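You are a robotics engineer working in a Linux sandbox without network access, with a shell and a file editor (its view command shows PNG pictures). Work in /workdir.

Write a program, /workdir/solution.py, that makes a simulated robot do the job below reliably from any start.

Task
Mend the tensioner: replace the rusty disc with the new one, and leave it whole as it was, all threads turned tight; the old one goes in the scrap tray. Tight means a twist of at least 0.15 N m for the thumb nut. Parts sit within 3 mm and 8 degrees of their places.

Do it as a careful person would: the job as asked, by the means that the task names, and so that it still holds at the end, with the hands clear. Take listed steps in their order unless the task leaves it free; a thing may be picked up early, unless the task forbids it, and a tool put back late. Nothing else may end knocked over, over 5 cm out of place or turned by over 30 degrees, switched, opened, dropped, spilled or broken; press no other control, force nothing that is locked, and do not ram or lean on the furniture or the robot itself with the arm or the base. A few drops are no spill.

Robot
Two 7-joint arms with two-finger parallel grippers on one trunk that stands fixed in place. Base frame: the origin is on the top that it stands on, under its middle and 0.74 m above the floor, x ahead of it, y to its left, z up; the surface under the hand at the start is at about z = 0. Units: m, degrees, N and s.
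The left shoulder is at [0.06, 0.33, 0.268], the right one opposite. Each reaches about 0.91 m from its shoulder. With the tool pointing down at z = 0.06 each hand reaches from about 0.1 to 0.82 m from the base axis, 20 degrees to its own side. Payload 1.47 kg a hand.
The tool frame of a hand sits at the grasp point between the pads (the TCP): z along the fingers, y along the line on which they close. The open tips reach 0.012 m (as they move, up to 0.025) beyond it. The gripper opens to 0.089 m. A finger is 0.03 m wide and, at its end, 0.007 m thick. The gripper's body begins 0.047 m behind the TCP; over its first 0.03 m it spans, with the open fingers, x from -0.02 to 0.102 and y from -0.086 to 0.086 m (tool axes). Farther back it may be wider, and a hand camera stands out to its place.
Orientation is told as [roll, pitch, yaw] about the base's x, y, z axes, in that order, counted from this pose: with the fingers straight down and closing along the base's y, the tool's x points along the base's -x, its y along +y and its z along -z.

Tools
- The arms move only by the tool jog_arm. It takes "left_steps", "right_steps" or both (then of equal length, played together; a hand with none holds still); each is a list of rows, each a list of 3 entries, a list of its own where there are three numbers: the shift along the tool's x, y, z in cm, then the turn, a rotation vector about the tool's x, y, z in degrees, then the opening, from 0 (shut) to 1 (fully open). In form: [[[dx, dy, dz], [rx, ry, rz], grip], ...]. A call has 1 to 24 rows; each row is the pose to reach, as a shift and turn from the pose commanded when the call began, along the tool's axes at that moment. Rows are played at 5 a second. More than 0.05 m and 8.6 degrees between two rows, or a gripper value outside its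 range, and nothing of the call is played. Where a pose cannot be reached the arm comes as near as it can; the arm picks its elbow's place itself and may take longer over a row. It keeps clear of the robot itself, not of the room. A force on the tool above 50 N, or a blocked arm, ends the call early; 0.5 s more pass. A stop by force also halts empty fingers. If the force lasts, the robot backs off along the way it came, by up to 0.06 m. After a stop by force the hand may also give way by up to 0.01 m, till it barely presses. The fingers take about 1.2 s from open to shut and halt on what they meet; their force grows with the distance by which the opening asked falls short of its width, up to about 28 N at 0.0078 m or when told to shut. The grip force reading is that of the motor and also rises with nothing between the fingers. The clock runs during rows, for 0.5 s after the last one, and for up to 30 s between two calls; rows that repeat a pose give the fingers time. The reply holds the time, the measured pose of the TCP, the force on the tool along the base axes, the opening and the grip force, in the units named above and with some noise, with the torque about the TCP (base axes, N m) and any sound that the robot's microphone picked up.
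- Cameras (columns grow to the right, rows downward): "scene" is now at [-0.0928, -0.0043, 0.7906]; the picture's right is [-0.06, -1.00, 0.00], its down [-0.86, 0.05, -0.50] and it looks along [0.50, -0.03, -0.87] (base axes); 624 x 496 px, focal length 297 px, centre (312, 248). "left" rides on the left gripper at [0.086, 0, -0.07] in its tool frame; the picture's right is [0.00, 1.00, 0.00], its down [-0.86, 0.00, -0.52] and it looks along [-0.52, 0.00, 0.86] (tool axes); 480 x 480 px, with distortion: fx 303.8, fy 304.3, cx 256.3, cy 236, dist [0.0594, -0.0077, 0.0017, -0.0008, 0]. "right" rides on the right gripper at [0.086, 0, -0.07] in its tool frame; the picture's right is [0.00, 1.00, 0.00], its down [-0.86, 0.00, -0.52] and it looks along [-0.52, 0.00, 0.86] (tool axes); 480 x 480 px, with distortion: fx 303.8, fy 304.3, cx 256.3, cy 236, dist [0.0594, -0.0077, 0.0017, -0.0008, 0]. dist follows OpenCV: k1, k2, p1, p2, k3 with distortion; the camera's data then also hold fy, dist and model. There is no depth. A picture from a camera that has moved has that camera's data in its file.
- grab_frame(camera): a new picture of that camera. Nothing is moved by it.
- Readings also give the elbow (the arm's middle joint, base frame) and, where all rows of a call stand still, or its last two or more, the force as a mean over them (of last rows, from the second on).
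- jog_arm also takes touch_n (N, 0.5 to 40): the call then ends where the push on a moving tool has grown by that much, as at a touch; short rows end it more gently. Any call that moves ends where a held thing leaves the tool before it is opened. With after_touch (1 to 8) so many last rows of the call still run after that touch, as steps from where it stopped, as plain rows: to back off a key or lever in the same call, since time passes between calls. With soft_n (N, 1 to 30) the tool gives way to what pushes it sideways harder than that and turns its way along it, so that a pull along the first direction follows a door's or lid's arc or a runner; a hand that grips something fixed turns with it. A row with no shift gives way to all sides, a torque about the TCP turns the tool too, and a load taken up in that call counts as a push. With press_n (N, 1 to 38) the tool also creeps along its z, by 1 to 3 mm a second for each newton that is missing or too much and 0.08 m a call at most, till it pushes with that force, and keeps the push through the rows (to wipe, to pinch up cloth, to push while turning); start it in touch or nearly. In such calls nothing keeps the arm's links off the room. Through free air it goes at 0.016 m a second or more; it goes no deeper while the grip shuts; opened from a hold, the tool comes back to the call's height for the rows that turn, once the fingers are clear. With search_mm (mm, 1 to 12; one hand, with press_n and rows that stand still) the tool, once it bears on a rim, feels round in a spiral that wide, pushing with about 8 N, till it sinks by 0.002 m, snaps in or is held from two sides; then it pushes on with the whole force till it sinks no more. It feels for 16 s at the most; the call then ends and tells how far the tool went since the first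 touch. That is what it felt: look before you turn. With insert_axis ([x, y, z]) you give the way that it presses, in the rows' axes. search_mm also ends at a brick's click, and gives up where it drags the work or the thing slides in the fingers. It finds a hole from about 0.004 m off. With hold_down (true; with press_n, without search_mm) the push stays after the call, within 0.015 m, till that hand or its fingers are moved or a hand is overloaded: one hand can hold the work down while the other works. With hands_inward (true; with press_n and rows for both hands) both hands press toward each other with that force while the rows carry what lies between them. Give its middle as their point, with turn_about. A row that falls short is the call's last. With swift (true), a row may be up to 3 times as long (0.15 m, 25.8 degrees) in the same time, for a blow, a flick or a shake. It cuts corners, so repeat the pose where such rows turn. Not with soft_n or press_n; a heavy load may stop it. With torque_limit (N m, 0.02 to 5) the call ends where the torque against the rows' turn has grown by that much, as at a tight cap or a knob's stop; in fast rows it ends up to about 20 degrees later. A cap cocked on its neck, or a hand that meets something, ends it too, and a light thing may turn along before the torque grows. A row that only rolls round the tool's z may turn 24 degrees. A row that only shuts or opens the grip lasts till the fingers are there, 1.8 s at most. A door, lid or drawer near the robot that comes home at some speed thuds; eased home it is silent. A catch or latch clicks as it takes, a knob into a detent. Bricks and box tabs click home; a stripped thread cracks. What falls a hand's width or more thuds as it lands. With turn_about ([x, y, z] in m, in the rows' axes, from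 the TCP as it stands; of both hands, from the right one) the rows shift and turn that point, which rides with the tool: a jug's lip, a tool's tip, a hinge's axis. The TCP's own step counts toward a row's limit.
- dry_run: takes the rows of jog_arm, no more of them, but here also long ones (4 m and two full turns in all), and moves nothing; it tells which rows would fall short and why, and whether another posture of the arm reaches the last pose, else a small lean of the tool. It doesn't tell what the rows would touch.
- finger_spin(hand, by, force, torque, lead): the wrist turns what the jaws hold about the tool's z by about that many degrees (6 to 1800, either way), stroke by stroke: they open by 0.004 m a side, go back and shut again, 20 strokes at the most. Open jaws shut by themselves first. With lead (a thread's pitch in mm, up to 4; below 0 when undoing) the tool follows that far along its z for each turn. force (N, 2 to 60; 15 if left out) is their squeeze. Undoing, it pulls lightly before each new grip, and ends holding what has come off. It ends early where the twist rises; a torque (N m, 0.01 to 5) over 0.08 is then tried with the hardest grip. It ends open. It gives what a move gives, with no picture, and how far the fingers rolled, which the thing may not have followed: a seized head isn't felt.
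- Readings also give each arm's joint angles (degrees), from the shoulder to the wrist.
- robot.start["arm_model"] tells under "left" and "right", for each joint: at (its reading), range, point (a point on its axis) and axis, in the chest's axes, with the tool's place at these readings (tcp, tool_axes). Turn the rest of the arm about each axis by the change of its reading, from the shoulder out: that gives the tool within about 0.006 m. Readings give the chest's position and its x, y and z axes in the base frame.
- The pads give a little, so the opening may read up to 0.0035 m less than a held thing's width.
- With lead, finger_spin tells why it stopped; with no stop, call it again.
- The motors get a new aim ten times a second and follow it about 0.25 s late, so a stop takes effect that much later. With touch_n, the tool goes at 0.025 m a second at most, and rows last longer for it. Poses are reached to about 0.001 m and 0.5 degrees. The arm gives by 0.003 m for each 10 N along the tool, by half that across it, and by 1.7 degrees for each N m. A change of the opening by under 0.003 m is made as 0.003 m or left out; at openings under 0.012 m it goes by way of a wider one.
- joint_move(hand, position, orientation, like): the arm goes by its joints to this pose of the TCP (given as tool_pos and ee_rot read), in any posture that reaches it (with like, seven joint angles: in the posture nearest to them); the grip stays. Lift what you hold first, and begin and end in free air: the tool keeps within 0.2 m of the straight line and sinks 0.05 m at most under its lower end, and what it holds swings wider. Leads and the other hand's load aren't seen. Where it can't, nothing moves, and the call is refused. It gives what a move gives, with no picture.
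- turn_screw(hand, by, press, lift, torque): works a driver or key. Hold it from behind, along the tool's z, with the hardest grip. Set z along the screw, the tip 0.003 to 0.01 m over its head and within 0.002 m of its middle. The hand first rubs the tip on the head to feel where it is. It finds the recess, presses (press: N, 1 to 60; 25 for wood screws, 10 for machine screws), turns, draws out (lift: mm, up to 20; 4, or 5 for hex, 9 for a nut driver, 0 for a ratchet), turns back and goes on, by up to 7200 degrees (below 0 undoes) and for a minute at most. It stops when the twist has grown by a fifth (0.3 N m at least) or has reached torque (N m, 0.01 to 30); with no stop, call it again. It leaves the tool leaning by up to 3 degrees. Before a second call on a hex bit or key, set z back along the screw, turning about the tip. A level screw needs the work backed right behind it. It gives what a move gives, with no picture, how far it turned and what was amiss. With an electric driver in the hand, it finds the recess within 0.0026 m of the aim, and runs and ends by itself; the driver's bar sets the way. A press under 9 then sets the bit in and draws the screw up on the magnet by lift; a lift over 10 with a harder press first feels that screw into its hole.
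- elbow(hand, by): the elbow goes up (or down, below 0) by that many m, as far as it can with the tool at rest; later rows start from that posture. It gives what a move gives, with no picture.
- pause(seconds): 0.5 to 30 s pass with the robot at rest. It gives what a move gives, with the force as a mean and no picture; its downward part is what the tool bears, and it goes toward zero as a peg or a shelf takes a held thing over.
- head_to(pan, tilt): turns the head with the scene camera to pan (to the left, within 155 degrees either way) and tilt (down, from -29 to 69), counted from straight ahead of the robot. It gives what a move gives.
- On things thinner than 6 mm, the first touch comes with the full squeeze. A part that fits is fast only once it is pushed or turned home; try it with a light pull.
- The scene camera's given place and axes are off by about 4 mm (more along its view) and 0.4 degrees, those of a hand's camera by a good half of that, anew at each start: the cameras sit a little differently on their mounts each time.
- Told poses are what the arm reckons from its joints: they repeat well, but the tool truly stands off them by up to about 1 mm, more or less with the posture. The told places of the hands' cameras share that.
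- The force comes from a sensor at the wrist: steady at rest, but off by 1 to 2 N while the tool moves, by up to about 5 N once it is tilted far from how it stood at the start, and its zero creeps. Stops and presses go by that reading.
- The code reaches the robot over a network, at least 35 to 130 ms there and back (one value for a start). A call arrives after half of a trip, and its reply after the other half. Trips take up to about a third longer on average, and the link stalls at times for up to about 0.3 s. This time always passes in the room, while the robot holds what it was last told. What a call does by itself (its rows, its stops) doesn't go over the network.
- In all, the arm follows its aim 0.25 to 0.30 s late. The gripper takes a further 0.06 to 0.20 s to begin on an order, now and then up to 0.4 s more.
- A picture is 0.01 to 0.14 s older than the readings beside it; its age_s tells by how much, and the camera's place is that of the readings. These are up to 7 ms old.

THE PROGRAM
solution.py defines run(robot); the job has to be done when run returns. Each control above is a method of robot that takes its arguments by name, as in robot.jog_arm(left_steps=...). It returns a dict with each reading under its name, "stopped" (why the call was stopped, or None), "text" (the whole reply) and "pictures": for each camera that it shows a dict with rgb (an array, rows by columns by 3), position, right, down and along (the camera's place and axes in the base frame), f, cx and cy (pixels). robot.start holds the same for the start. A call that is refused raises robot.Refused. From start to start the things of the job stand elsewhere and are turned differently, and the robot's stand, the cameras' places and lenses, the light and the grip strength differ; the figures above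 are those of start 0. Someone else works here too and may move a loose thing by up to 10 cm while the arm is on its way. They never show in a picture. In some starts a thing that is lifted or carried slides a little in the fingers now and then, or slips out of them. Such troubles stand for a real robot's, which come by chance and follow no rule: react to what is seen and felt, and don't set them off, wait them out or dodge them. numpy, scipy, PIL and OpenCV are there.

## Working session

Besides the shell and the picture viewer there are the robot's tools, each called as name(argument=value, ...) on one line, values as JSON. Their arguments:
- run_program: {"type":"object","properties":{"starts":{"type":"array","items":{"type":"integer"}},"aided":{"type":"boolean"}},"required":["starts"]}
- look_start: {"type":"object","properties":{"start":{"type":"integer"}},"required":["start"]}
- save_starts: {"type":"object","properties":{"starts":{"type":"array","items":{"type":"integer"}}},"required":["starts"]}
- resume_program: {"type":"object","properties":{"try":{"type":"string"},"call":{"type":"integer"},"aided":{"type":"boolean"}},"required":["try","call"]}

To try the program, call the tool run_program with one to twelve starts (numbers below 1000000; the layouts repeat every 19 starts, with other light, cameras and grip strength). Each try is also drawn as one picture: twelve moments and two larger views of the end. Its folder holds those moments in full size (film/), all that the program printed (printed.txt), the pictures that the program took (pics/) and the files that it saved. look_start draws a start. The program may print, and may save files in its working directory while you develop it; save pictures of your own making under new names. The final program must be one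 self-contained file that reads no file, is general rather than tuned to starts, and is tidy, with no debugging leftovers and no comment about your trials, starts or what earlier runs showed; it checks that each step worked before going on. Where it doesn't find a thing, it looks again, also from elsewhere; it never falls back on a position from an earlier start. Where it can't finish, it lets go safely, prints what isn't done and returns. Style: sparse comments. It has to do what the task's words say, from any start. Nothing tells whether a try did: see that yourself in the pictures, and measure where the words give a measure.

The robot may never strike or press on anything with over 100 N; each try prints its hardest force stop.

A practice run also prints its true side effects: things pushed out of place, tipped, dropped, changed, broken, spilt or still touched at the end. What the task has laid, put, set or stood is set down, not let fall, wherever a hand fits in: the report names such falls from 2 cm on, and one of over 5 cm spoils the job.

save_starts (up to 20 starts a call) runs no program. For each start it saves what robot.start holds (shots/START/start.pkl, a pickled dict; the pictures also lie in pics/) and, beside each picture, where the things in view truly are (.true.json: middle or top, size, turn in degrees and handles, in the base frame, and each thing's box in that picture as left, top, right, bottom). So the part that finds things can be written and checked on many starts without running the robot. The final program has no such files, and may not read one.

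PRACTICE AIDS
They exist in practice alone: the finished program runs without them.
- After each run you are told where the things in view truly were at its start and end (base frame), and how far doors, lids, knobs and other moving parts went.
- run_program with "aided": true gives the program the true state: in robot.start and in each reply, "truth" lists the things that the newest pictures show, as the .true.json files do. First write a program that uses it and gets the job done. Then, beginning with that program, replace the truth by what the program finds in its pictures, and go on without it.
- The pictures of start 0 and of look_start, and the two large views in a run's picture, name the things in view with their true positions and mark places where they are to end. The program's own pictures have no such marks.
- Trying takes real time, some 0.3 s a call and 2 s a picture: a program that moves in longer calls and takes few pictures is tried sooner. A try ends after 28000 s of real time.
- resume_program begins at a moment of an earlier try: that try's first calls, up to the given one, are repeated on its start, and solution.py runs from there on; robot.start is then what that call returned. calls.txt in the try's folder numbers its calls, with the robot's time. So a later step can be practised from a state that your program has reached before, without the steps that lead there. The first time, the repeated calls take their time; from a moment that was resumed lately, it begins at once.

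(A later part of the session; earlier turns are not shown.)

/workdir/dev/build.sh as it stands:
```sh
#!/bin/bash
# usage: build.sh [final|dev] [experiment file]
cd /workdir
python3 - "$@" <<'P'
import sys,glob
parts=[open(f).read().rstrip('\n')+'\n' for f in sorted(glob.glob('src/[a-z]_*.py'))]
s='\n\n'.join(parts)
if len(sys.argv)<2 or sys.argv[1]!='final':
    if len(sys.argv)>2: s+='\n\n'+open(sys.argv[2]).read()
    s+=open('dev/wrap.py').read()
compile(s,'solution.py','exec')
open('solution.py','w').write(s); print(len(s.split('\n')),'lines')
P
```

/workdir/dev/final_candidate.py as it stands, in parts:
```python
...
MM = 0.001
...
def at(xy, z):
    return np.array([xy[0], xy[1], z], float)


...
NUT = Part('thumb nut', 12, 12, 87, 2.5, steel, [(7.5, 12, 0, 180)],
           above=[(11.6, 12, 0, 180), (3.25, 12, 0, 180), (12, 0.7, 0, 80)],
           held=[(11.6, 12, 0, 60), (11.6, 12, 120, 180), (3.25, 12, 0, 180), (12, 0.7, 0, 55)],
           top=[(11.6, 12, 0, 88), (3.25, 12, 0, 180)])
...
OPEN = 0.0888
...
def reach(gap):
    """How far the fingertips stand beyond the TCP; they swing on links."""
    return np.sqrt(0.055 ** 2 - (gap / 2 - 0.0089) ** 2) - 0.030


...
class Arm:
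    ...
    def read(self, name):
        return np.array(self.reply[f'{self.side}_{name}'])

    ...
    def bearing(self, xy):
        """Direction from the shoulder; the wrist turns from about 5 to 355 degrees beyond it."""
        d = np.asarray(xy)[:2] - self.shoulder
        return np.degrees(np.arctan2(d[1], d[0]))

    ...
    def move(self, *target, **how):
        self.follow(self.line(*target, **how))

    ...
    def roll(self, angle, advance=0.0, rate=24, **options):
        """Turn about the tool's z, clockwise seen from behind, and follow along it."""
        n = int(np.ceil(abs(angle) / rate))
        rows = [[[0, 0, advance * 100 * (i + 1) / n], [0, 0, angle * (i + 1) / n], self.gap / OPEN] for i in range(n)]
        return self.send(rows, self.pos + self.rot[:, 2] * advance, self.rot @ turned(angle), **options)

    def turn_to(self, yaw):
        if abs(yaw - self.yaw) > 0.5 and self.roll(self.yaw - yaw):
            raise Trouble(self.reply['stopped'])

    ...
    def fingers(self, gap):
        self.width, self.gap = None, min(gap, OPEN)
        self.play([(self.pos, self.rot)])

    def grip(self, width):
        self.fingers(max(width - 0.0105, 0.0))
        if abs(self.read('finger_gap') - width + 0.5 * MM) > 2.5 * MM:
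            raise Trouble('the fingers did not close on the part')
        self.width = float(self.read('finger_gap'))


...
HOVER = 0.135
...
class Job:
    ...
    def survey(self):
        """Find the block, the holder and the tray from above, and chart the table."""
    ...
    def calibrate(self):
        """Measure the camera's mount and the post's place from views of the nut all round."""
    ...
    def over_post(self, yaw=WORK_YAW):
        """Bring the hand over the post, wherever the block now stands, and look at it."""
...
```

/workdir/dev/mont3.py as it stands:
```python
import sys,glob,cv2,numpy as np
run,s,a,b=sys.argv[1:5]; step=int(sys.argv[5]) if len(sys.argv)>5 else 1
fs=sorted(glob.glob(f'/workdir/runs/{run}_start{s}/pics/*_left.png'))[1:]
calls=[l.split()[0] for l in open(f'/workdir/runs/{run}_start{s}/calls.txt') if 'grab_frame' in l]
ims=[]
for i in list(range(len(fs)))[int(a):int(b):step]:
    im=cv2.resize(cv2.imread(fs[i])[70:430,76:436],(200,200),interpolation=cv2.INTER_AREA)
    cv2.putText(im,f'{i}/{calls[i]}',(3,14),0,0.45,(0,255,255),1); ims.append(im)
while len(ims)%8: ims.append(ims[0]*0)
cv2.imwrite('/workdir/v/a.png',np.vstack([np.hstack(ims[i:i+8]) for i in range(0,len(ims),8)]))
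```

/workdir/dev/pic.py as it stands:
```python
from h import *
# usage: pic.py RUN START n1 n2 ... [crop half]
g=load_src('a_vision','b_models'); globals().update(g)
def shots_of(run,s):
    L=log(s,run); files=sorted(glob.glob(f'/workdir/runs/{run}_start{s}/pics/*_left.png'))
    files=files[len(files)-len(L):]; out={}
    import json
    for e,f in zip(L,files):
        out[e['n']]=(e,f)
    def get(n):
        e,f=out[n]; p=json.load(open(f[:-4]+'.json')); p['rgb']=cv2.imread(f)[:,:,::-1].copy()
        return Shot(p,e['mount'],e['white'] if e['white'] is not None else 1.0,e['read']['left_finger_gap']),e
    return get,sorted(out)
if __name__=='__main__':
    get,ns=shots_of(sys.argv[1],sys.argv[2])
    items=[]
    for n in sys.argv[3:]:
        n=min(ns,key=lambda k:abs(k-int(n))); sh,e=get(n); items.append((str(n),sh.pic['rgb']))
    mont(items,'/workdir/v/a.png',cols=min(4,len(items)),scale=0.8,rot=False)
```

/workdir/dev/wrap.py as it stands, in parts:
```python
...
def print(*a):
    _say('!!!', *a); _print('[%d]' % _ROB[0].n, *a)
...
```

View /workdir/v/c0.png

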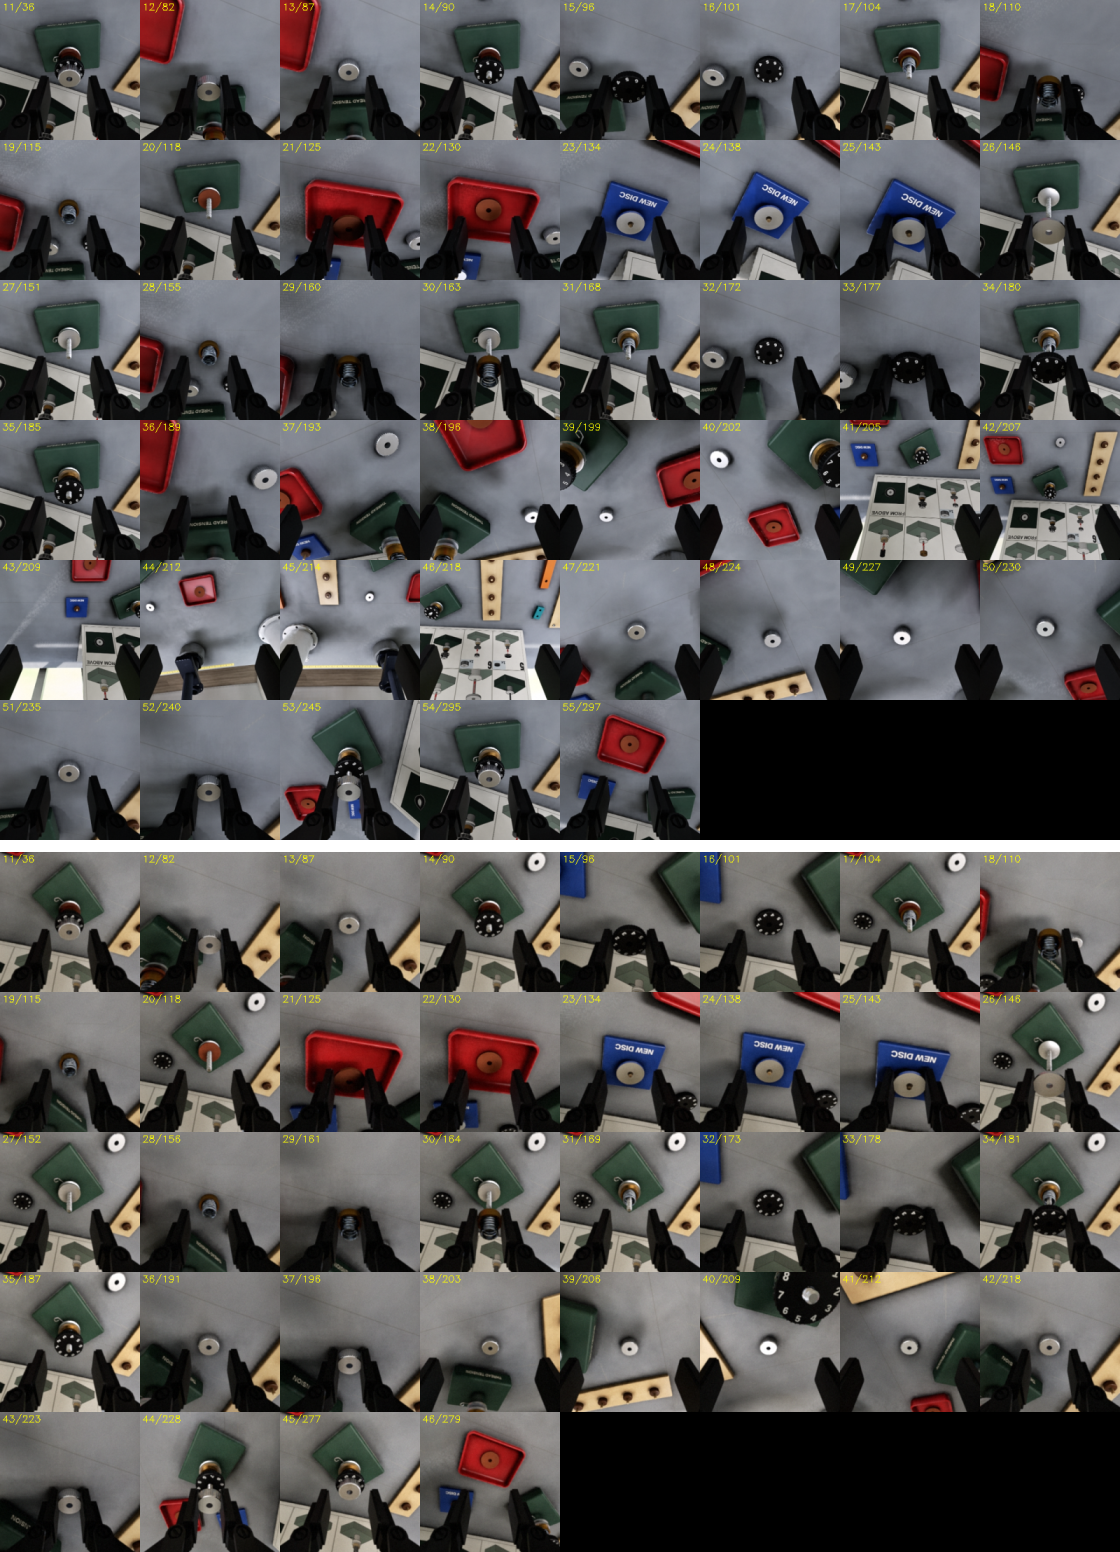

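View /workdir/v/c1.png

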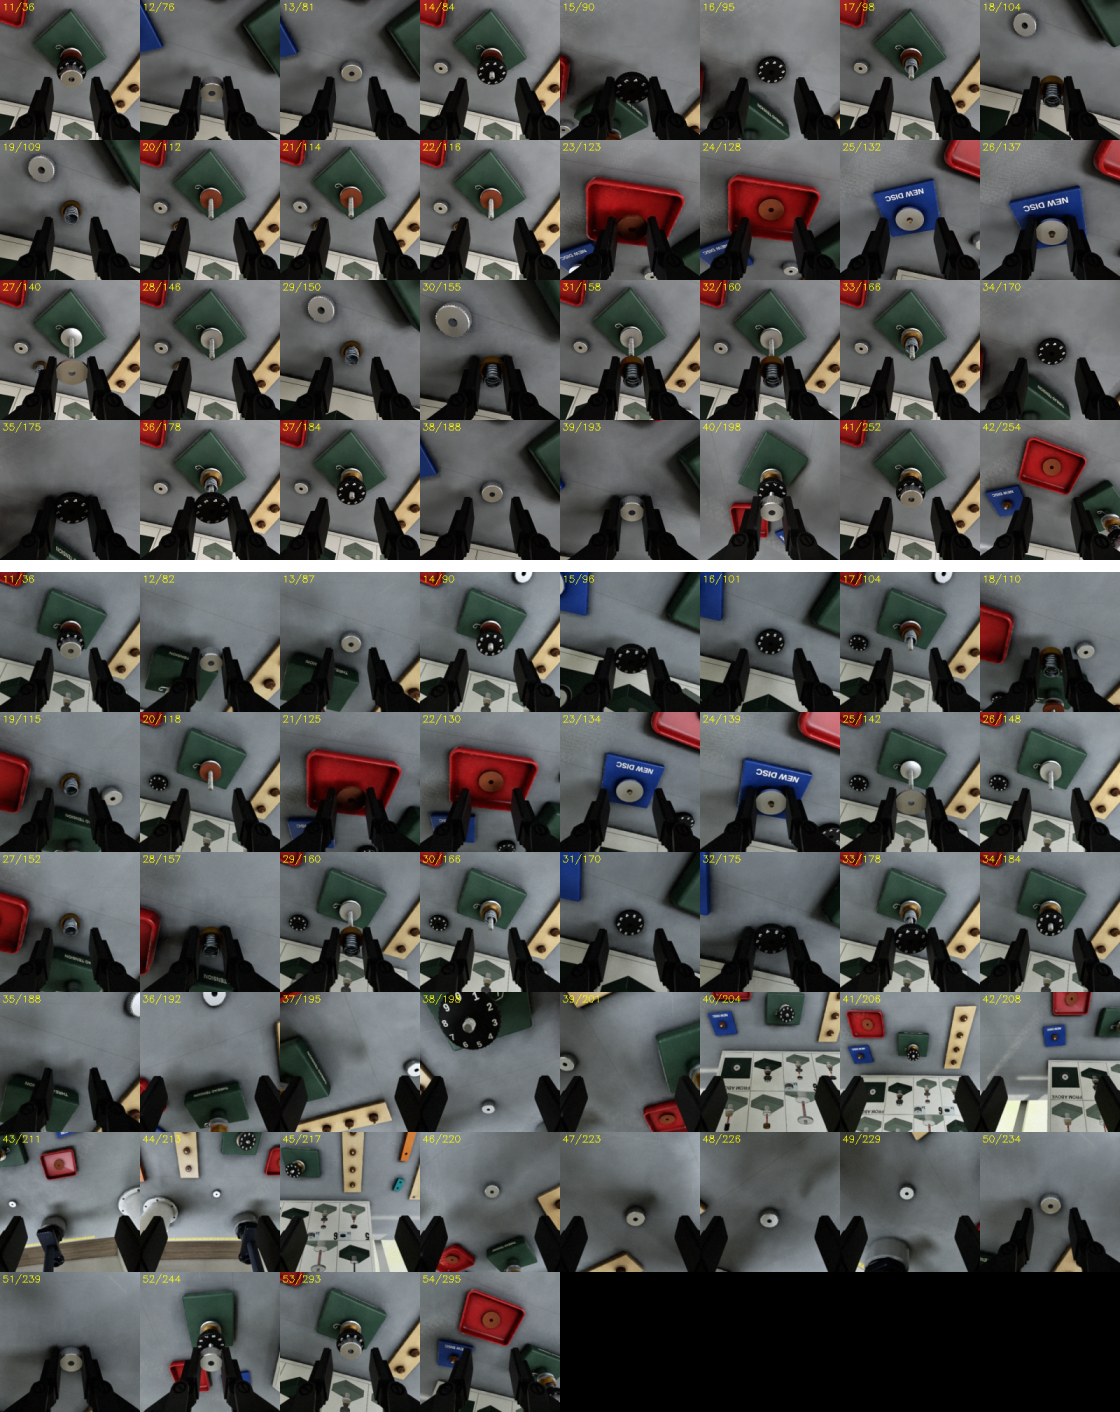

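```bash
cd /workdir && cat dev/wrap.py | head -60; ls shots | head -30 | tr '\n' ' '; cat > dev/x_meas.py <<'P'
def experiment(robot):
    if 'arm_model' not in robot.start:
        robot.start['arm_model'] = _pickle.load(open('/workdir/shots/0/start.pkl', 'rb'))['arm_model']
    job = Job(robot); arm = job.arm
    arm.gap = float(arm.read('finger_gap')); arm.fingers(OPEN)
    job.survey(); job.calibrate()
    arm.fingers(0.038); job.over_post(); arm.turn_to(arm.bearing(job.post) + 150)
    arm.move(at(job.post, NUT.seat + NUT.tips + reach(0.024) + 2 * MM), step=0.005)
    idle = arm.read('torque')[2]; arm.grip(0.024); out = []
    for i in range(12):
        arm.roll(-2); out.append(round(float(arm.read('torque')[2] - idle), 2))
    print('MEAS undoing', out)
    arm.fingers(0.038); arm.move(at(job.post, HOVER))
P
bash dev/build.sh dev dev/x_meas.py
```

```text
import inspect as _inspect, pickle as _pickle, traceback as _tb, os as _os
_run = run
_LOG, _OUT = [], []
def _f(v):
    if isinstance(v, (tuple, list)): return '(' + ', '.join(_f(a) for a in v) + ')'
    if isinstance(v, np.ndarray): return str(np.round(v * (1000 if np.abs(v).max() < 0.9 else 1), 1))
    if isinstance(v, (float, np.floating)): return '%.4g' % v
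    if isinstance(v, (Part, Slab)): return v.name
    if isinstance(v, (Shot, dict)): return '.'
    return str(v)
def _say(*a): _OUT.append(' '.join(str(x) for x in a))
def _spy(owner, name, args=True):
    f = getattr(owner, name, None) if not isinstance(owner, dict) else owner.get(name)
    if f is None: return
    def g(*a, **k):
        r = f(*a, **k)
        _say('      =', name, _f([x for x in a if isinstance(x, (Part, Slab))]), _f(r))
        return r
    if isinstance(owner, dict): owner[name] = g
    else: setattr(owner, name, g)
class _Robot:
    def __init__(s, r): s._r, s.start, s.Refused, s.n, s.last, s.T = r, r.start, r.Refused, 0, r.start, {}
    def __getattr__(s, name):
        def call(**k):
            where = [f.function for f in _inspect.stack(0)[1:] if f.function not in ('g', '_nsend', '_nclose', '_run_code', '_run_module_as_main', 'move', 'send', 'play', 'follow', 'run', 'work', 'step', '<module>')][:3]
            arm = _JOB[0].arm if _JOB else None
            r = getattr(s._r, name)(**k); s.n += 1
            if s.n > 1100: raise SystemExit('too long')
            if name == 'dry_run':
                _say('%3d dry' % s.n, 'SHORT' if 'would fall short' in r['text'] else 'ok', r['text'][:150].replace('\n', ' '))
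            elif name == 'grab_frame':
                t = r.get('truth'); t = t.get('things') if isinstance(t, dict) else t
                j = _JOB[0]; ch = []
                for x in t or []:
                    if 'centre' not in x: continue
                    o = s.T.get(x['name']); s.T[x['name']] = x
                    if o and (np.abs(np.subtract(o['centre'], x['centre'])).max() > 0.0011 or abs(o['tilt'] - x['tilt']) > 1):
                        ch.append('%s %s y%d t%d' % (x['name'], np.round(np.array(x['centre']) * 1000).astype(int), x['yaw'], x['tilt']))
                _LOG.append(dict(n=s.n, where=where, cam=k['camera'], truth=t, read={a: b for a, b in s.last.items() if a not in ('pictures', 'truth', 'arm_model')},
                                 mount=j.mount.copy(), white=j.white, post=None if j.post is None else j.post.copy(), held=j.held and j.held.name, grasp=j.grasp.copy(),
                                 stack=[p.name for p in j.table.stack]))
                _say('%3d PIC' % s.n, '<'.join(where[1:]), '; '.join(ch))
            else:
                s.last = r; h = 'right' if 'right_steps' in k or k.get('hand') == 'right' else 'left'
                extra = [l for l in r['text'].split('\n') if not l.startswith(('stops so far', 'left_', 'right_', 'clock', 'chest', 'head pan', 'left joints', 'right joints'))]
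                _say('%3d %5.1f' % (s.n, r['clock']), '<'.join(where), _f(np.array(r[h + '_tool_pos'])), r[h + '_ee_rot'], 'F', r[h + '_force'], 'T', r[h + '_torque'][2], 'g', r[h + '_finger_gap'],
                     'q3 %d q7 %d' % (r[h + '_joint angles'][2], r[h + '_joint angles'][6]), ' | '.join(e.replace('the force on the tool changed by as much as was asked', 'touch').replace('the commanded pose is now the measured one','=meas').replace("the commanded pose now lies on the row's line, as far along as the tool got",'=line').replace(' (left hand)','').replace('it sank and bears again, or is held from two sides','sank').replace('the left tool went since the first touch','went') for e in extra))
            return r
        return call
_JOB = []
_init = Job.__init__
def _newinit(self, robot):
    _init(self, robot); _JOB.append(self)
Job.__init__ = _newinit
_print = print
def print(*a):
    _say('!!!', *a); _print('[%d]' % _ROB[0].n, *a)
_tinit = Trouble.__init__
0 1 10 11 12 13 14 15 16 17 18 2 3 4 5 6 7 8 9 1657 lines
```

resume_program(try="052_start2020", call=263)

```text
start 2020: the program ran to its end; ended at 509 s after 53 calls; force stops 0; side effects: none; picture: runs/053_start2020/film.png
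truly, at the start (base frame, m): tensioner block middle [0.303, 0.065, 0.048], turned -112.0 degrees; new disc middle [0.365, -0.103, 0.019], turned -127.0 degrees; spring cup middle [0.303, 0.065, 0.059], turned -112.0 degrees; number ring middle [0.303, 0.065, 0.082], turned -112.0 degrees; thumb nut middle [0.303, 0.065, 0.093], turned -112.0 degrees; rusty disc middle [0.303, 0.065, 0.053], turned -112.0 degrees; scrap tray top [0.248, -0.083, 0.004], turned -90.0 degrees; tensioner leaflet middle [0.569, -0.027, 0.133], turned -92.0 degrees; spare disc holder middle [0.365, -0.103, 0.013], turned -127.0 degrees; parts board middle [0.308, 0.207, 0.013], turned 0.0 degrees; short frame clamp middle [0.388, 0.362, 0.007], turned -102.0 degrees; scrap tray middle [0.248, -0.083, 0.009], turned -90.0 degrees; long frame clamp middle [0.248, 0.362, 0.007], turned -2.0 degrees; patchwork strip middle [0.403, 0.537, 0.027], turned -90.0 degrees; border frame middle [0.263, 0.537, 0.018], turned -90.0 degrees
truly, at the end (base frame, m): tensioner block middle [0.303, 0.065, 0.048], turned -112.0 degrees; new disc middle [0.303, 0.065, 0.052], turned -128.0 degrees; spring cup middle [0.303, 0.065, 0.059], turned -114.0 degrees; number ring middle [0.303, 0.064, 0.082], turned -113.0 degrees; thumb nut middle [0.303, 0.065, 0.093], turned -33.0 degrees; rusty disc middle [0.248, -0.088, 0.007], turned -123.0 degrees; scrap tray top [0.248, -0.083, 0.004], turned -90.0 degrees; parts board middle [0.308, 0.207, 0.013], turned 0.0 degrees; scrap tray middle [0.248, -0.083, 0.009], turned -90.0 degrees; spare disc holder middle [0.365, -0.103, 0.013], turned -127.0 degrees; tensioner leaflet middle [0.569, -0.027, 0.133], turned -92.0 degrees; long frame clamp middle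 [0.248, 0.362, 0.007], turned -2.0 degrees; short frame clamp middle [0.388, 0.362, 0.007], turned -102.0 degrees
[51] MEAS undoing [-0.17, -0.14, -0.11, -0.07, -0.06, -0.04, -0.01, 0.03, -0.01, -0.15, -0.26, -0.26]
END 508.9 False tight False scrapped False
```

resume_program(try="052_start2021", call=255)

```text
start 2021: the program ran to its end; ended at 520 s after 53 calls; force stops 0; side effects: none; picture: runs/054_start2021/film.png
truly, at the start (base frame, m): tensioner block middle [0.313, 0.128, 0.048], turned -56.0 degrees; new disc middle [0.387, -0.003, 0.019], turned -112.0 degrees; number ring middle [0.313, 0.128, 0.082], turned -56.0 degrees; thumb nut middle [0.313, 0.128, 0.093], turned -56.0 degrees; scrap tray top [0.248, -0.033, 0.004], turned -90.0 degrees; tensioner leaflet middle [0.569, 0.118, 0.133], turned -90.0 degrees; short frame clamp middle [0.388, 0.412, 0.007], turned -102.0 degrees; spare disc holder middle [0.387, -0.003, 0.013], turned -112.0 degrees; patchwork strip middle [0.403, 0.587, 0.027], turned -90.0 degrees; parts board middle [0.308, 0.257, 0.013], turned 0.0 degrees; scrap tray middle [0.248, -0.033, 0.009], turned -90.0 degrees
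truly, at the end (base frame, m): tensioner block middle [0.313, 0.128, 0.048], turned -56.0 degrees; new disc middle [0.313, 0.129, 0.052], turned -114.0 degrees; spring cup middle [0.313, 0.129, 0.059], turned -56.0 degrees; number ring middle [0.313, 0.129, 0.082], turned -56.0 degrees; thumb nut middle [0.313, 0.128, 0.093], turned -24.0 degrees; rusty disc middle [0.25, -0.034, 0.007], turned -65.0 degrees; scrap tray top [0.248, -0.033, 0.004], turned -90.0 degrees; parts board middle [0.308, 0.257, 0.013], turned 0.0 degrees; spare disc holder middle [0.387, -0.003, 0.013], turned -112.0 degrees; scrap tray middle [0.248, -0.033, 0.009], turned -90.0 degrees; tensioner leaflet middle [0.569, 0.118, 0.133], turned -90.0 degrees; long frame clamp middle [0.248, 0.412, 0.007], turned -2.0 degrees; short frame clamp middle [0.388, 0.412, 0.007], turned -102.0 degrees
[51] MEAS undoing [-0.1, -0.08, -0.02, -0.02, 0.0, 0.04, 0.06, -0.07, -0.21, -0.25, -0.24, -0.17]
END 520.4 False tight False scrapped False
```

resume_program(try="052_start2013", call=555)

```text
start 2013: the program ran to its end; ended at 1167 s after 52 calls; force stops 0; side effects: none; picture: runs/055_start2013/film.png
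truly, at the start (base frame, m): tensioner block middle [0.215, 0.118, 0.048], turned -68.0 degrees; new disc middle [0.429, -0.053, 0.019], turned -92.0 degrees; number ring middle [0.215, 0.118, 0.082], turned -68.0 degrees; thumb nut middle [0.215, 0.118, 0.093], turned -68.0 degrees; rusty disc middle [0.215, 0.118, 0.053], turned -68.0 degrees; scrap tray top [0.298, -0.033, 0.004], turned -90.0 degrees; parts board middle [0.358, 0.257, 0.013], turned 0.0 degrees; tensioner leaflet middle [0.626, 0.128, 0.133], turned -88.0 degrees; long frame clamp middle [0.298, 0.412, 0.007], turned -2.0 degrees; short frame clamp middle [0.438, 0.412, 0.007], turned -102.0 degrees; spare disc holder middle [0.429, -0.053, 0.013], turned -92.0 degrees; scrap tray middle [0.298, -0.033, 0.009], turned -90.0 degrees; patchwork strip middle [0.453, 0.587, 0.027], turned -90.0 degrees; border frame middle [0.313, 0.587, 0.018], turned -90.0 degrees
truly, at the end (base frame, m): tensioner block middle [0.215, 0.118, 0.048], turned -68.0 degrees; new disc middle [0.216, 0.118, 0.052], turned -91.0 degrees; spring cup middle [0.216, 0.118, 0.059], turned -4.0 degrees; number ring middle [0.215, 0.118, 0.082], turned -67.0 degrees; thumb nut middle [0.215, 0.118, 0.093], turned -174.0 degrees; rusty disc middle [0.299, -0.032, 0.007], turned -77.0 degrees; scrap tray top [0.298, -0.033, 0.004], turned -90.0 degrees; scrap tray middle [0.298, -0.033, 0.009], turned -90.0 degrees; parts board middle [0.358, 0.257, 0.013], turned 0.0 degrees; spare disc holder middle [0.429, -0.053, 0.013], turned -92.0 degrees; long frame clamp middle [0.298, 0.412, 0.007], turned -2.0 degrees; tensioner leaflet middle [0.626, 0.128, 0.133], turned -88.0 degrees
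[50] MEAS undoing [-0.16, -0.13, -0.06, -0.04, -0.04, -0.02, 0.03, 0.06, -0.07, -0.23, -0.25, -0.23]
END 1167.4 False tight False scrapped False
```

resume_program(try="052_start2022", call=248)

```text
start 2022: the program ran to its end; ended at 493 s after 52 calls; force stops 0; side effects: none; picture: runs/056_start2022/film.png
truly, at the start (base frame, m): tensioner block middle [0.315, 0.077, 0.048], turned -125.0 degrees; new disc middle [0.332, -0.051, 0.019], turned -74.0 degrees; spring cup middle [0.315, 0.077, 0.059], turned -125.0 degrees; number ring middle [0.315, 0.077, 0.082], turned -125.0 degrees; thumb nut middle [0.315, 0.077, 0.093], turned -125.0 degrees; rusty disc middle [0.315, 0.077, 0.053], turned -125.0 degrees; scrap tray top [0.198, -0.083, 0.004], turned -90.0 degrees; tensioner leaflet middle [0.519, 0.043, 0.133], turned -88.0 degrees; spare disc holder middle [0.332, -0.051, 0.013], turned -74.0 degrees; parts board middle [0.258, 0.207, 0.013], turned 0.0 degrees; short frame clamp middle [0.338, 0.362, 0.007], turned -102.0 degrees; scrap tray middle [0.198, -0.083, 0.009], turned -90.0 degrees; long frame clamp middle [0.198, 0.362, 0.007], turned -2.0 degrees; patchwork strip middle [0.353, 0.537, 0.027], turned -90.0 degrees
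truly, at the end (base frame, m): tensioner block middle [0.314, 0.077, 0.048], turned -125.0 degrees; new disc middle [0.315, 0.077, 0.052], turned -74.0 degrees; spring cup middle [0.315, 0.077, 0.059], turned -124.0 degrees; number ring middle [0.315, 0.077, 0.082], turned -126.0 degrees; thumb nut middle [0.314, 0.077, 0.093], turned -120.0 degrees; rusty disc middle [0.197, -0.086, 0.007], turned -135.0 degrees; scrap tray top [0.198, -0.083, 0.004], turned -90.0 degrees; spare disc holder middle [0.332, -0.051, 0.013], turned -74.0 degrees; parts board middle [0.258, 0.207, 0.013], turned 0.0 degrees; tensioner leaflet middle [0.519, 0.043, 0.133], turned -88.0 degrees; scrap tray middle [0.198, -0.083, 0.009], turned -90.0 degrees; short frame clamp middle [0.338, 0.362, 0.007], turned -102.0 degrees; long frame clamp middle [0.198, 0.362, 0.007], turned -2.0 degrees
[50] MEAS undoing [-0.17, -0.15, -0.11, -0.04, -0.08, -0.03, -0.04, 0.0, 0.06, 0.04, -0.1, -0.2]
END 492.6 False tight False scrapped False
```

```bash
cd /workdir && bash dev/build.sh final && cmp solution.py dev/final_candidate.py && cmp solution.py runs/052_start2022/solution.py && echo same
```

```text
1554 lines
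same
```

run_program(starts=[2023,2024,2025,2026,2027,2028,2029,2030,2031,2032], aided=false)

```text
start 2023: the program ran to its end; ended at 444 s after 254 calls; force stops 0; side effects: none; picture: runs/057_start2023/film.png
truly, at the start (base frame, m): tensioner block middle [0.335, 0.034, 0.048], turned -127.0 degrees; new disc middle [0.419, -0.115, 0.019], turned -113.0 degrees; spring cup middle [0.335, 0.034, 0.059], turned -127.0 degrees; tension spring middle [0.335, 0.034, 0.068], turned -127.0 degrees; number ring middle [0.335, 0.034, 0.082], turned -127.0 degrees; thumb nut middle [0.335, 0.034, 0.093], turned -127.0 degrees; rusty disc middle [0.335, 0.034, 0.053], turned -127.0 degrees; scrap tray top [0.298, -0.133, 0.004], turned -90.0 degrees; parts board middle [0.358, 0.157, 0.013], turned 0.0 degrees; tensioner leaflet middle [0.592, 0.0, 0.133], turned -91.0 degrees; short frame clamp middle [0.438, 0.312, 0.007], turned -102.0 degrees; spare disc holder middle [0.419, -0.115, 0.013], turned -113.0 degrees; scrap tray middle [0.298, -0.133, 0.009], turned -90.0 degrees; long frame clamp middle [0.298, 0.312, 0.007], turned -2.0 degrees; patchwork strip middle [0.453, 0.487, 0.027], turned -90.0 degrees; border frame middle [0.313, 0.487, 0.018], turned -90.0 degrees
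truly, at the end (base frame, m): tensioner block middle [0.335, 0.034, 0.048], turned -127.0 degrees; new disc middle [0.335, 0.033, 0.052], turned -162.0 degrees; spring cup middle [0.335, 0.034, 0.059], turned -127.0 degrees; tension spring middle [0.335, 0.034, 0.068], turned -127.0 degrees; number ring middle [0.334, 0.035, 0.082], turned -127.0 degrees; thumb nut middle [0.335, 0.034, 0.093], turned -121.0 degrees; rusty disc middle [0.3, -0.137, 0.007], turned -137.0 degrees; scrap tray top [0.298, -0.133, 0.004], turned -90.0 degrees; parts board middle [0.358, 0.157, 0.013], turned 0.0 degrees; tensioner leaflet middle [0.592, 0.0, 0.133], turned -91.0 degrees; spare disc holder middle [0.419, -0.115, 0.013], turned -113.0 degrees; scrap tray middle [0.298, -0.133, 0.009], turned -90.0 degrees; long frame clamp middle [0.298, 0.312, 0.007], turned -2.0 degrees; short frame clamp middle [0.438, 0.312, 0.007], turned -102.0 degrees

start 2024: the program ran to its end; ended at 457 s after 255 calls; force stops 0; side effects: none; picture: runs/057_start2024/film.png
truly, at the start (base frame, m): tensioner block middle [0.298, 0.053, 0.048], turned -64.0 degrees; new disc middle [0.369, -0.137, 0.019], turned -61.0 degrees; spring cup middle [0.298, 0.053, 0.059], turned -64.0 degrees; number ring middle [0.298, 0.053, 0.082], turned -64.0 degrees; thumb nut middle [0.298, 0.053, 0.093], turned -64.0 degrees; rusty disc middle [0.298, 0.053, 0.053], turned -64.0 degrees; scrap tray top [0.248, -0.083, 0.004], turned -90.0 degrees; tensioner leaflet middle [0.532, 0.077, 0.133], turned -90.0 degrees; short frame clamp middle [0.388, 0.362, 0.007], turned -102.0 degrees; parts board middle [0.308, 0.207, 0.013], turned 0.0 degrees; spare disc holder middle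 [0.369, -0.137, 0.013], turned -61.0 degrees; scrap tray middle [0.248, -0.083, 0.009], turned -90.0 degrees; long frame clamp middle [0.248, 0.362, 0.007], turned -2.0 degrees; patchwork strip middle [0.403, 0.537, 0.027], turned -90.0 degrees; border frame middle [0.263, 0.537, 0.018], turned -90.0 degrees
truly, at the end (base frame, m): tensioner block middle [0.298, 0.053, 0.048], turned -64.0 degrees; new disc middle [0.298, 0.053, 0.052], turned -56.0 degrees; spring cup middle [0.298, 0.053, 0.059], turned -64.0 degrees; tension spring middle [0.298, 0.053, 0.068], turned -64.0 degrees; number ring middle [0.297, 0.053, 0.082], turned -65.0 degrees; thumb nut middle [0.298, 0.053, 0.093], turned 20.0 degrees; rusty disc middle [0.247, -0.082, 0.007], turned -74.0 degrees; scrap tray top [0.248, -0.083, 0.004], turned -90.0 degrees; tensioner leaflet middle [0.532, 0.077, 0.133], turned -90.0 degrees; scrap tray middle [0.248, -0.083, 0.009], turned -90.0 degrees; spare disc holder middle [0.369, -0.137, 0.013], turned -61.0 degrees; parts board middle [0.308, 0.207, 0.013], turned 0.0 degrees

start 2025: the program ran to its end; ended at 548 s after 305 calls; force stops 0; side effects: none; picture: runs/057_start2025/film.png
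truly, at the start (base frame, m): tensioner block middle [0.264, 0.07, 0.048], turned -59.0 degrees; new disc middle [0.325, -0.083, 0.019], turned -100.0 degrees; spring cup middle [0.264, 0.07, 0.059], turned -59.0 degrees; number ring middle [0.264, 0.07, 0.082], turned -59.0 degrees; thumb nut middle [0.264, 0.07, 0.093], turned -59.0 degrees; rusty disc middle [0.264, 0.07, 0.053], turned -59.0 degrees; scrap tray top [0.198, -0.083, 0.004], turned -90.0 degrees; spare disc holder middle [0.325, -0.083, 0.013], turned -100.0 degrees; tensioner leaflet middle [0.513, 0.095, 0.133], turned -88.0 degrees; short frame clamp middle [0.338, 0.362, 0.007], turned -102.0 degrees; scrap tray middle [0.198, -0.083, 0.009], turned -90.0 degrees; parts board middle [0.258, 0.207, 0.013], turned 0.0 degrees; long frame clamp middle [0.198, 0.362, 0.007], turned -2.0 degrees; patchwork strip middle [0.353, 0.537, 0.027], turned -90.0 degrees
truly, at the end (base frame, m): tensioner block middle [0.264, 0.07, 0.048], turned -58.0 degrees; new disc middle [0.265, 0.07, 0.052], turned -100.0 degrees; spring cup middle [0.265, 0.07, 0.059], turned -58.0 degrees; tension spring middle [0.264, 0.072, 0.068], turned -58.0 degrees; number ring middle [0.265, 0.07, 0.082], turned -63.0 degrees; thumb nut middle [0.264, 0.07, 0.093], turned -174.0 degrees; rusty disc middle [0.197, -0.082, 0.007], turned -68.0 degrees; scrap tray top [0.198, -0.083, 0.004], turned -90.0 degrees; tensioner leaflet middle [0.513, 0.095, 0.133], turned -88.0 degrees; spare disc holder middle [0.325, -0.083, 0.013], turned -100.0 degrees; scrap tray middle [0.198, -0.083, 0.009], turned -90.0 degrees; parts board middle [0.258, 0.207, 0.013], turned 0.0 degrees

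start 2026: the program ran to its end; ended at 427 s after 254 calls; force stops 0; side effects: none; picture: runs/057_start2026/film.png
truly, at the start (base frame, m): tensioner block middle [0.302, 0.101, 0.048], turned -95.0 degrees; new disc middle [0.303, -0.096, 0.019], turned -115.0 degrees; number ring middle [0.302, 0.101, 0.082], turned -95.0 degrees; thumb nut middle [0.302, 0.101, 0.093], turned -95.0 degrees; scrap tray top [0.198, -0.033, 0.004], turned -90.0 degrees; tensioner leaflet middle [0.493, 0.022, 0.133], turned -89.0 degrees; short frame clamp middle [0.338, 0.412, 0.007], turned -102.0 degrees; parts board middle [0.258, 0.257, 0.013], turned 0.0 degrees; patchwork strip middle [0.353, 0.587, 0.027], turned -90.0 degrees; spare disc holder middle [0.303, -0.096, 0.013], turned -115.0 degrees; scrap tray middle [0.198, -0.033, 0.009], turned -90.0 degrees
truly, at the end (base frame, m): tensioner block middle [0.302, 0.101, 0.048], turned -96.0 degrees; number ring middle [0.301, 0.101, 0.082], turned -96.0 degrees; thumb nut middle [0.302, 0.101, 0.093], turned 166.0 degrees; rusty disc middle [0.201, -0.03, 0.007], turned -104.0 degrees; scrap tray top [0.198, -0.033, 0.004], turned -90.0 degrees; tensioner leaflet middle [0.493, 0.022, 0.133], turned -89.0 degrees; spare disc holder middle [0.303, -0.096, 0.013], turned -115.0 degrees; scrap tray middle [0.198, -0.033, 0.009], turned -90.0 degrees; parts board middle [0.258, 0.257, 0.013], turned 0.0 degrees

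start 2027: the program ran to its end; ended at 462 s after 256 calls; force stops 0; side effects: none; picture: runs/057_start2027/film.png
truly, at the start (base frame, m): tensioner block middle [0.222, 0.125, 0.048], turned -149.0 degrees; new disc middle [0.33, -0.054, 0.019], turned -102.0 degrees; number ring middle [0.222, 0.125, 0.082], turned -148.0 degrees; thumb nut middle [0.222, 0.125, 0.093], turned -149.0 degrees; scrap tray top [0.198, -0.033, 0.004], turned -90.0 degrees; tensioner leaflet middle [0.501, 0.181, 0.133], turned -92.0 degrees; short frame clamp middle [0.338, 0.412, 0.007], turned -102.0 degrees; patchwork strip middle [0.353, 0.587, 0.027], turned -90.0 degrees; spare disc holder middle [0.33, -0.054, 0.013], turned -102.0 degrees; parts board middle [0.258, 0.257, 0.013], turned 0.0 degrees; scrap tray middle [0.198, -0.033, 0.009], turned -90.0 degrees
truly, at the end (base frame, m): tensioner block middle [0.222, 0.124, 0.048], turned -148.0 degrees; new disc middle [0.222, 0.124, 0.052], turned -102.0 degrees; spring cup middle [0.222, 0.124, 0.059], turned -148.0 degrees; tension spring middle [0.222, 0.124, 0.068], turned -149.0 degrees; number ring middle [0.222, 0.124, 0.082], turned -149.0 degrees; thumb nut middle [0.222, 0.124, 0.093], turned 97.0 degrees; rusty disc middle [0.198, -0.036, 0.007], turned -156.0 degrees; scrap tray top [0.198, -0.033, 0.004], turned -90.0 degrees; spare disc holder middle [0.33, -0.054, 0.013], turned -102.0 degrees; tensioner leaflet middle [0.501, 0.181, 0.133], turned -92.0 degrees; scrap tray middle [0.198, -0.033, 0.009], turned -90.0 degrees; parts board middle [0.258, 0.257, 0.013], turned 0.0 degrees

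start 2028: the program ran to its end; ended at 459 s after 266 calls; force stops 0; side effects: none; picture: runs/057_start2028/film.png
truly, at the start (base frame, m): tensioner block middle [0.374, 0.084, 0.048], turned -125.0 degrees; new disc middle [0.346, -0.149, 0.019], turned -97.0 degrees; spring cup middle [0.374, 0.084, 0.059], turned -125.0 degrees; number ring middle [0.374, 0.084, 0.082], turned -125.0 degrees; thumb nut middle [0.374, 0.084, 0.093], turned -125.0 degrees; rusty disc middle [0.374, 0.084, 0.053], turned -125.0 degrees; scrap tray top [0.248, -0.083, 0.004], turned -90.0 degrees; tensioner leaflet middle [0.564, 0.076, 0.133], turned -94.0 degrees; parts board middle [0.308, 0.207, 0.013], turned 0.0 degrees; spare disc holder middle [0.346, -0.149, 0.013], turned -97.0 degrees; short frame clamp middle [0.388, 0.362, 0.007], turned -102.0 degrees; scrap tray middle [0.248, -0.083, 0.009], turned -90.0 degrees; long frame clamp middle [0.248, 0.362, 0.007], turned -2.0 degrees; patchwork strip middle [0.403, 0.537, 0.027], turned -90.0 degrees; border frame middle [0.263, 0.537, 0.018], turned -90.0 degrees
truly, at the end (base frame, m): tensioner block middle [0.374, 0.084, 0.048], turned -125.0 degrees; number ring middle [0.374, 0.084, 0.082], turned -125.0 degrees; thumb nut middle [0.374, 0.084, 0.093], turned 141.0 degrees; rusty disc middle [0.246, -0.084, 0.007], turned -135.0 degrees; scrap tray top [0.248, -0.083, 0.004], turned -90.0 degrees; tensioner leaflet middle [0.564, 0.076, 0.133], turned -94.0 degrees; scrap tray middle [0.248, -0.083, 0.009], turned -90.0 degrees; spare disc holder middle [0.346, -0.149, 0.013], turned -97.0 degrees; parts board middle [0.308, 0.207, 0.013], turned 0.0 degrees

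start 2029: the program ran to its end; ended at 417 s after 249 calls; force stops 0; side effects: none; picture: runs/057_start2029/film.png
truly, at the start (base frame, m): tensioner block middle [0.313, 0.125, 0.048], turned -112.0 degrees; new disc middle [0.415, -0.009, 0.019], turned -61.0 degrees; spring cup middle [0.313, 0.125, 0.059], turned -112.0 degrees; number ring middle [0.313, 0.125, 0.082], turned -112.0 degrees; thumb nut middle [0.313, 0.125, 0.093], turned -112.0 degrees; rusty disc middle [0.313, 0.125, 0.053], turned -112.0 degrees; scrap tray top [0.298, -0.033, 0.004], turned -90.0 degrees; tensioner leaflet middle [0.599, 0.143, 0.133], turned -88.0 degrees; spare disc holder middle [0.415, -0.009, 0.013], turned -61.0 degrees; parts board middle [0.358, 0.257, 0.013], turned 0.0 degrees; long frame clamp middle [0.298, 0.412, 0.007], turned -2.0 degrees; short frame clamp middle [0.438, 0.412, 0.007], turned -102.0 degrees; scrap tray middle [0.298, -0.033, 0.009], turned -90.0 degrees; border frame middle [0.313, 0.587, 0.018], turned -90.0 degrees; patchwork strip middle [0.453, 0.587, 0.027], turned -90.0 degrees
truly, at the end (base frame, m): tensioner block middle [0.313, 0.125, 0.048], turned -111.0 degrees; new disc middle [0.314, 0.125, 0.052], turned -60.0 degrees; spring cup middle [0.313, 0.125, 0.059], turned -114.0 degrees; tension spring middle [0.313, 0.125, 0.068], turned -114.0 degrees; number ring middle [0.314, 0.126, 0.082], turned -116.0 degrees; thumb nut middle [0.313, 0.125, 0.093], turned 154.0 degrees; rusty disc middle [0.3, -0.033, 0.007], turned -123.0 degrees; scrap tray top [0.298, -0.033, 0.004], turned -90.0 degrees; scrap tray middle [0.298, -0.033, 0.009], turned -90.0 degrees; spare disc holder middle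 [0.415, -0.009, 0.013], turned -61.0 degrees; tensioner leaflet middle [0.599, 0.143, 0.133], turned -88.0 degrees; parts board middle [0.358, 0.257, 0.013], turned 0.0 degrees

start 2030: the program ran to its end; ended at 438 s after 251 calls; force stops 0; side effects: none; picture: runs/057_start2030/film.png
truly, at the start (base frame, m): tensioner block middle [0.352, 0.051, 0.048], turned -64.0 degrees; new disc middle [0.373, -0.117, 0.019], turned -90.0 degrees; spring cup middle [0.352, 0.051, 0.059], turned -64.0 degrees; tension spring middle [0.352, 0.051, 0.068], turned -64.0 degrees; number ring middle [0.352, 0.051, 0.082], turned -64.0 degrees; thumb nut middle [0.352, 0.051, 0.093], turned -64.0 degrees; rusty disc middle [0.352, 0.051, 0.053], turned -64.0 degrees; scrap tray top [0.248, -0.083, 0.004], turned -90.0 degrees; spare disc holder middle [0.373, -0.117, 0.013], turned -90.0 degrees; tensioner leaflet middle [0.545, 0.106, 0.133], turned -93.0 degrees; parts board middle [0.308, 0.207, 0.013], turned 0.0 degrees; short frame clamp middle [0.388, 0.362, 0.007], turned -102.0 degrees; scrap tray middle [0.248, -0.083, 0.009], turned -90.0 degrees; long frame clamp middle [0.248, 0.362, 0.007], turned -2.0 degrees; patchwork strip middle [0.403, 0.537, 0.027], turned -90.0 degrees; border frame middle [0.263, 0.537, 0.018], turned -90.0 degrees
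truly, at the end (base frame, m): tensioner block middle [0.352, 0.051, 0.048], turned -64.0 degrees; number ring middle [0.352, 0.05, 0.082], turned -64.0 degrees; thumb nut middle [0.352, 0.051, 0.093], turned -167.0 degrees; rusty disc middle [0.249, -0.082, 0.007], turned -74.0 degrees; scrap tray top [0.248, -0.083, 0.004], turned -90.0 degrees; tensioner leaflet middle [0.545, 0.106, 0.133], turned -93.0 degrees; scrap tray middle [0.248, -0.083, 0.009], turned -90.0 degrees; spare disc holder middle [0.373, -0.117, 0.013], turned -90.0 degrees; parts board middle [0.308, 0.207, 0.013], turned 0.0 degrees

start 2031: the program ran to its end; ended at 479 s after 266 calls; force stops 0; side effects: none; picture: runs/057_start2031/film.png
truly, at the start (base frame, m): tensioner block middle [0.352, 0.06, 0.048], turned -47.0 degrees; new disc middle [0.382, -0.112, 0.019], turned -65.0 degrees; spring cup middle [0.352, 0.06, 0.059], turned -47.0 degrees; tension spring middle [0.352, 0.06, 0.068], turned -47.0 degrees; number ring middle [0.352, 0.06, 0.082], turned -47.0 degrees; thumb nut middle [0.352, 0.06, 0.093], turned -47.0 degrees; rusty disc middle [0.352, 0.06, 0.053], turned -47.0 degrees; scrap tray top [0.248, -0.083, 0.004], turned -90.0 degrees; spare disc holder middle [0.382, -0.112, 0.013], turned -65.0 degrees; scrap tray middle [0.248, -0.083, 0.009], turned -90.0 degrees; tensioner leaflet middle [0.555, 0.16, 0.133], turned -91.0 degrees; parts board middle [0.308, 0.207, 0.013], turned 0.0 degrees; short frame clamp middle [0.388, 0.362, 0.007], turned -102.0 degrees; long frame clamp middle [0.248, 0.362, 0.007], turned -2.0 degrees
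truly, at the end (base frame, m): tensioner block middle [0.352, 0.06, 0.048], turned -46.0 degrees; new disc middle [0.353, 0.06, 0.052], turned -115.0 degrees; number ring middle [0.353, 0.06, 0.082], turned -52.0 degrees; thumb nut middle [0.352, 0.06, 0.093], turned -73.0 degrees; rusty disc middle [0.25, -0.086, 0.007], turned -57.0 degrees; scrap tray top [0.248, -0.083, 0.004], turned -90.0 degrees; scrap tray middle [0.248, -0.083, 0.009], turned -90.0 degrees; spare disc holder middle [0.382, -0.112, 0.013], turned -65.0 degrees; tensioner leaflet middle [0.555, 0.16, 0.133], turned -91.0 degrees; parts board middle [0.308, 0.207, 0.013], turned 0.0 degrees

start 2032: the program ran to its end; ended at 458 s after 261 calls; force stops 0; side effects: none; picture: runs/057_start2032/film.png
truly, at the start (base frame, m): tensioner block middle [0.215, 0.118, 0.048], turned -68.0 degrees; new disc middle [0.429, -0.053, 0.019], turned -92.0 degrees; number ring middle [0.215, 0.118, 0.082], turned -68.0 degrees; thumb nut middle [0.215, 0.118, 0.093], turned -68.0 degrees; scrap tray top [0.298, -0.033, 0.004], turned -90.0 degrees; spare disc holder middle [0.429, -0.053, 0.013], turned -92.0 degrees; tensioner leaflet middle [0.626, 0.128, 0.133], turned -88.0 degrees; scrap tray middle [0.298, -0.033, 0.009], turned -90.0 degrees; short frame clamp middle [0.288, 0.762, 0.007], turned -70.0 degrees; border frame middle [0.313, 0.587, 0.018], turned -90.0 degrees; parts board middle [0.358, 0.257, 0.013], turned 0.0 degrees; long frame clamp middle [0.428, 0.762, 0.007], turned 4.0 degrees; patchwork strip middle [0.453, 0.587, 0.027], turned -90.0 degrees
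truly, at the end (base frame, m): tensioner block middle [0.216, 0.118, 0.048], turned -67.0 degrees; number ring middle [0.216, 0.117, 0.082], turned 110.0 degrees; thumb nut middle [0.216, 0.118, 0.093], turned -178.0 degrees; rusty disc middle [0.298, -0.034, 0.007], turned -77.0 degrees; scrap tray top [0.298, -0.033, 0.004], turned -90.0 degrees; scrap tray middle [0.298, -0.033, 0.009], turned -90.0 degrees; spare disc holder middle [0.429, -0.053, 0.013], turned -92.0 degrees; tensioner leaflet middle [0.626, 0.128, 0.133], turned -88.0 degrees; parts board middle [0.358, 0.257, 0.013], turned 0.0 degrees
```

```bash
cd /workdir && for d in runs/057_start*; do echo $d $(wc -c < $d/printed.txt) $(ls $d/pics | wc -l); done; python3 dev/mont3.py 057 2025 11 60; cp v/a.png v/m2025.png;  python3 dev/mont3.py 057 2032 11 60; cat dev/dialx.py | head -50; cat dev/x_dial.py | head -30
```

```text
runs/057_start2023 0 88
runs/057_start2024 0 86
runs/057_start2025 0 116
runs/057_start2026 0 88
runs/057_start2027 0 86
runs/057_start2028 0 88
runs/057_start2029 0 86
runs/057_start2030 0 86
runs/057_start2031 0 88
runs/057_start2032 0 86
from pic import *
import re
def pairs(run,s):
    T=open(f'/workdir/runs/{run}_start{s}/trace.txt').read().split('\n'); get,ns=shots_of(run,s)
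    first=None; out=[]; n=0
    for i,l in enumerate(T):
        if ' PIC ' in l: n=int(l.split()[0])
        if '= locate (number ring)' in l: foot=np.array([float(x) for x in re.search(r'\(\[(.*?)\]',l).group(1).split()])/1000
        if '= close_on number ring' in l and first is None: first=(n,foot)
        if '= dial_turn' in l: out.append((n,foot))
    return get,first,out
if __name__=='__main__':
    get,(n0,f0),out=pairs('033',82); n1,f1=out[0]
    a,b=get(n0)[0],get(n1)[0]
    ims=[]
    for sh,f in ((a,f0),(b,f1)):
        u,v=sh.project(f+UP*0.009).astype(int); c=sh.pic['rgb'][v-70:v+70,u-70:u+70]; ims.append(cv2.resize(c,None,fx=3,fy=3,interpolation=cv2.INTER_CUBIC))
    top=np.hstack(ims)
    rows=[cv2.resize(np.clip(dial(sh,f)/dial(sh,f).std()*40+128,0,255).astype(np.uint8),(840,70)) for sh,f in ((a,f0),(b,f1))]
    im=np.vstack([top]+[np.dstack([r]*3) for r in rows]); cv2.imwrite('/workdir/v/a.png',im[:,:,::-1])
    w=dial(a,f0); spectra=[np.fft.rfft(dial(b,p)).conj() for p in grid(f1,0.6*MM,0.2*MM,f1[2])]
    c=np.fft.irfft((spectra*np.fft.rfft(w)).sum(1)).max(0); print([(k,round(c[np.arange(k-3,k+4)%360].max()/c.max(),2)) for k in range(0,360,36)])
def experiment(robot):
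    real = dial_turn
    off = [25, -40, 0, 0][int(abs(robot.start['left_tool_pos'][0]) * 1e4) % 4]
    globals()['dial_turn'] = lambda s, f, w, arc=180: real(s, f, w, arc) + off * (arc == 180)
    _say('OFFSET', off)
    _run(robot)
```

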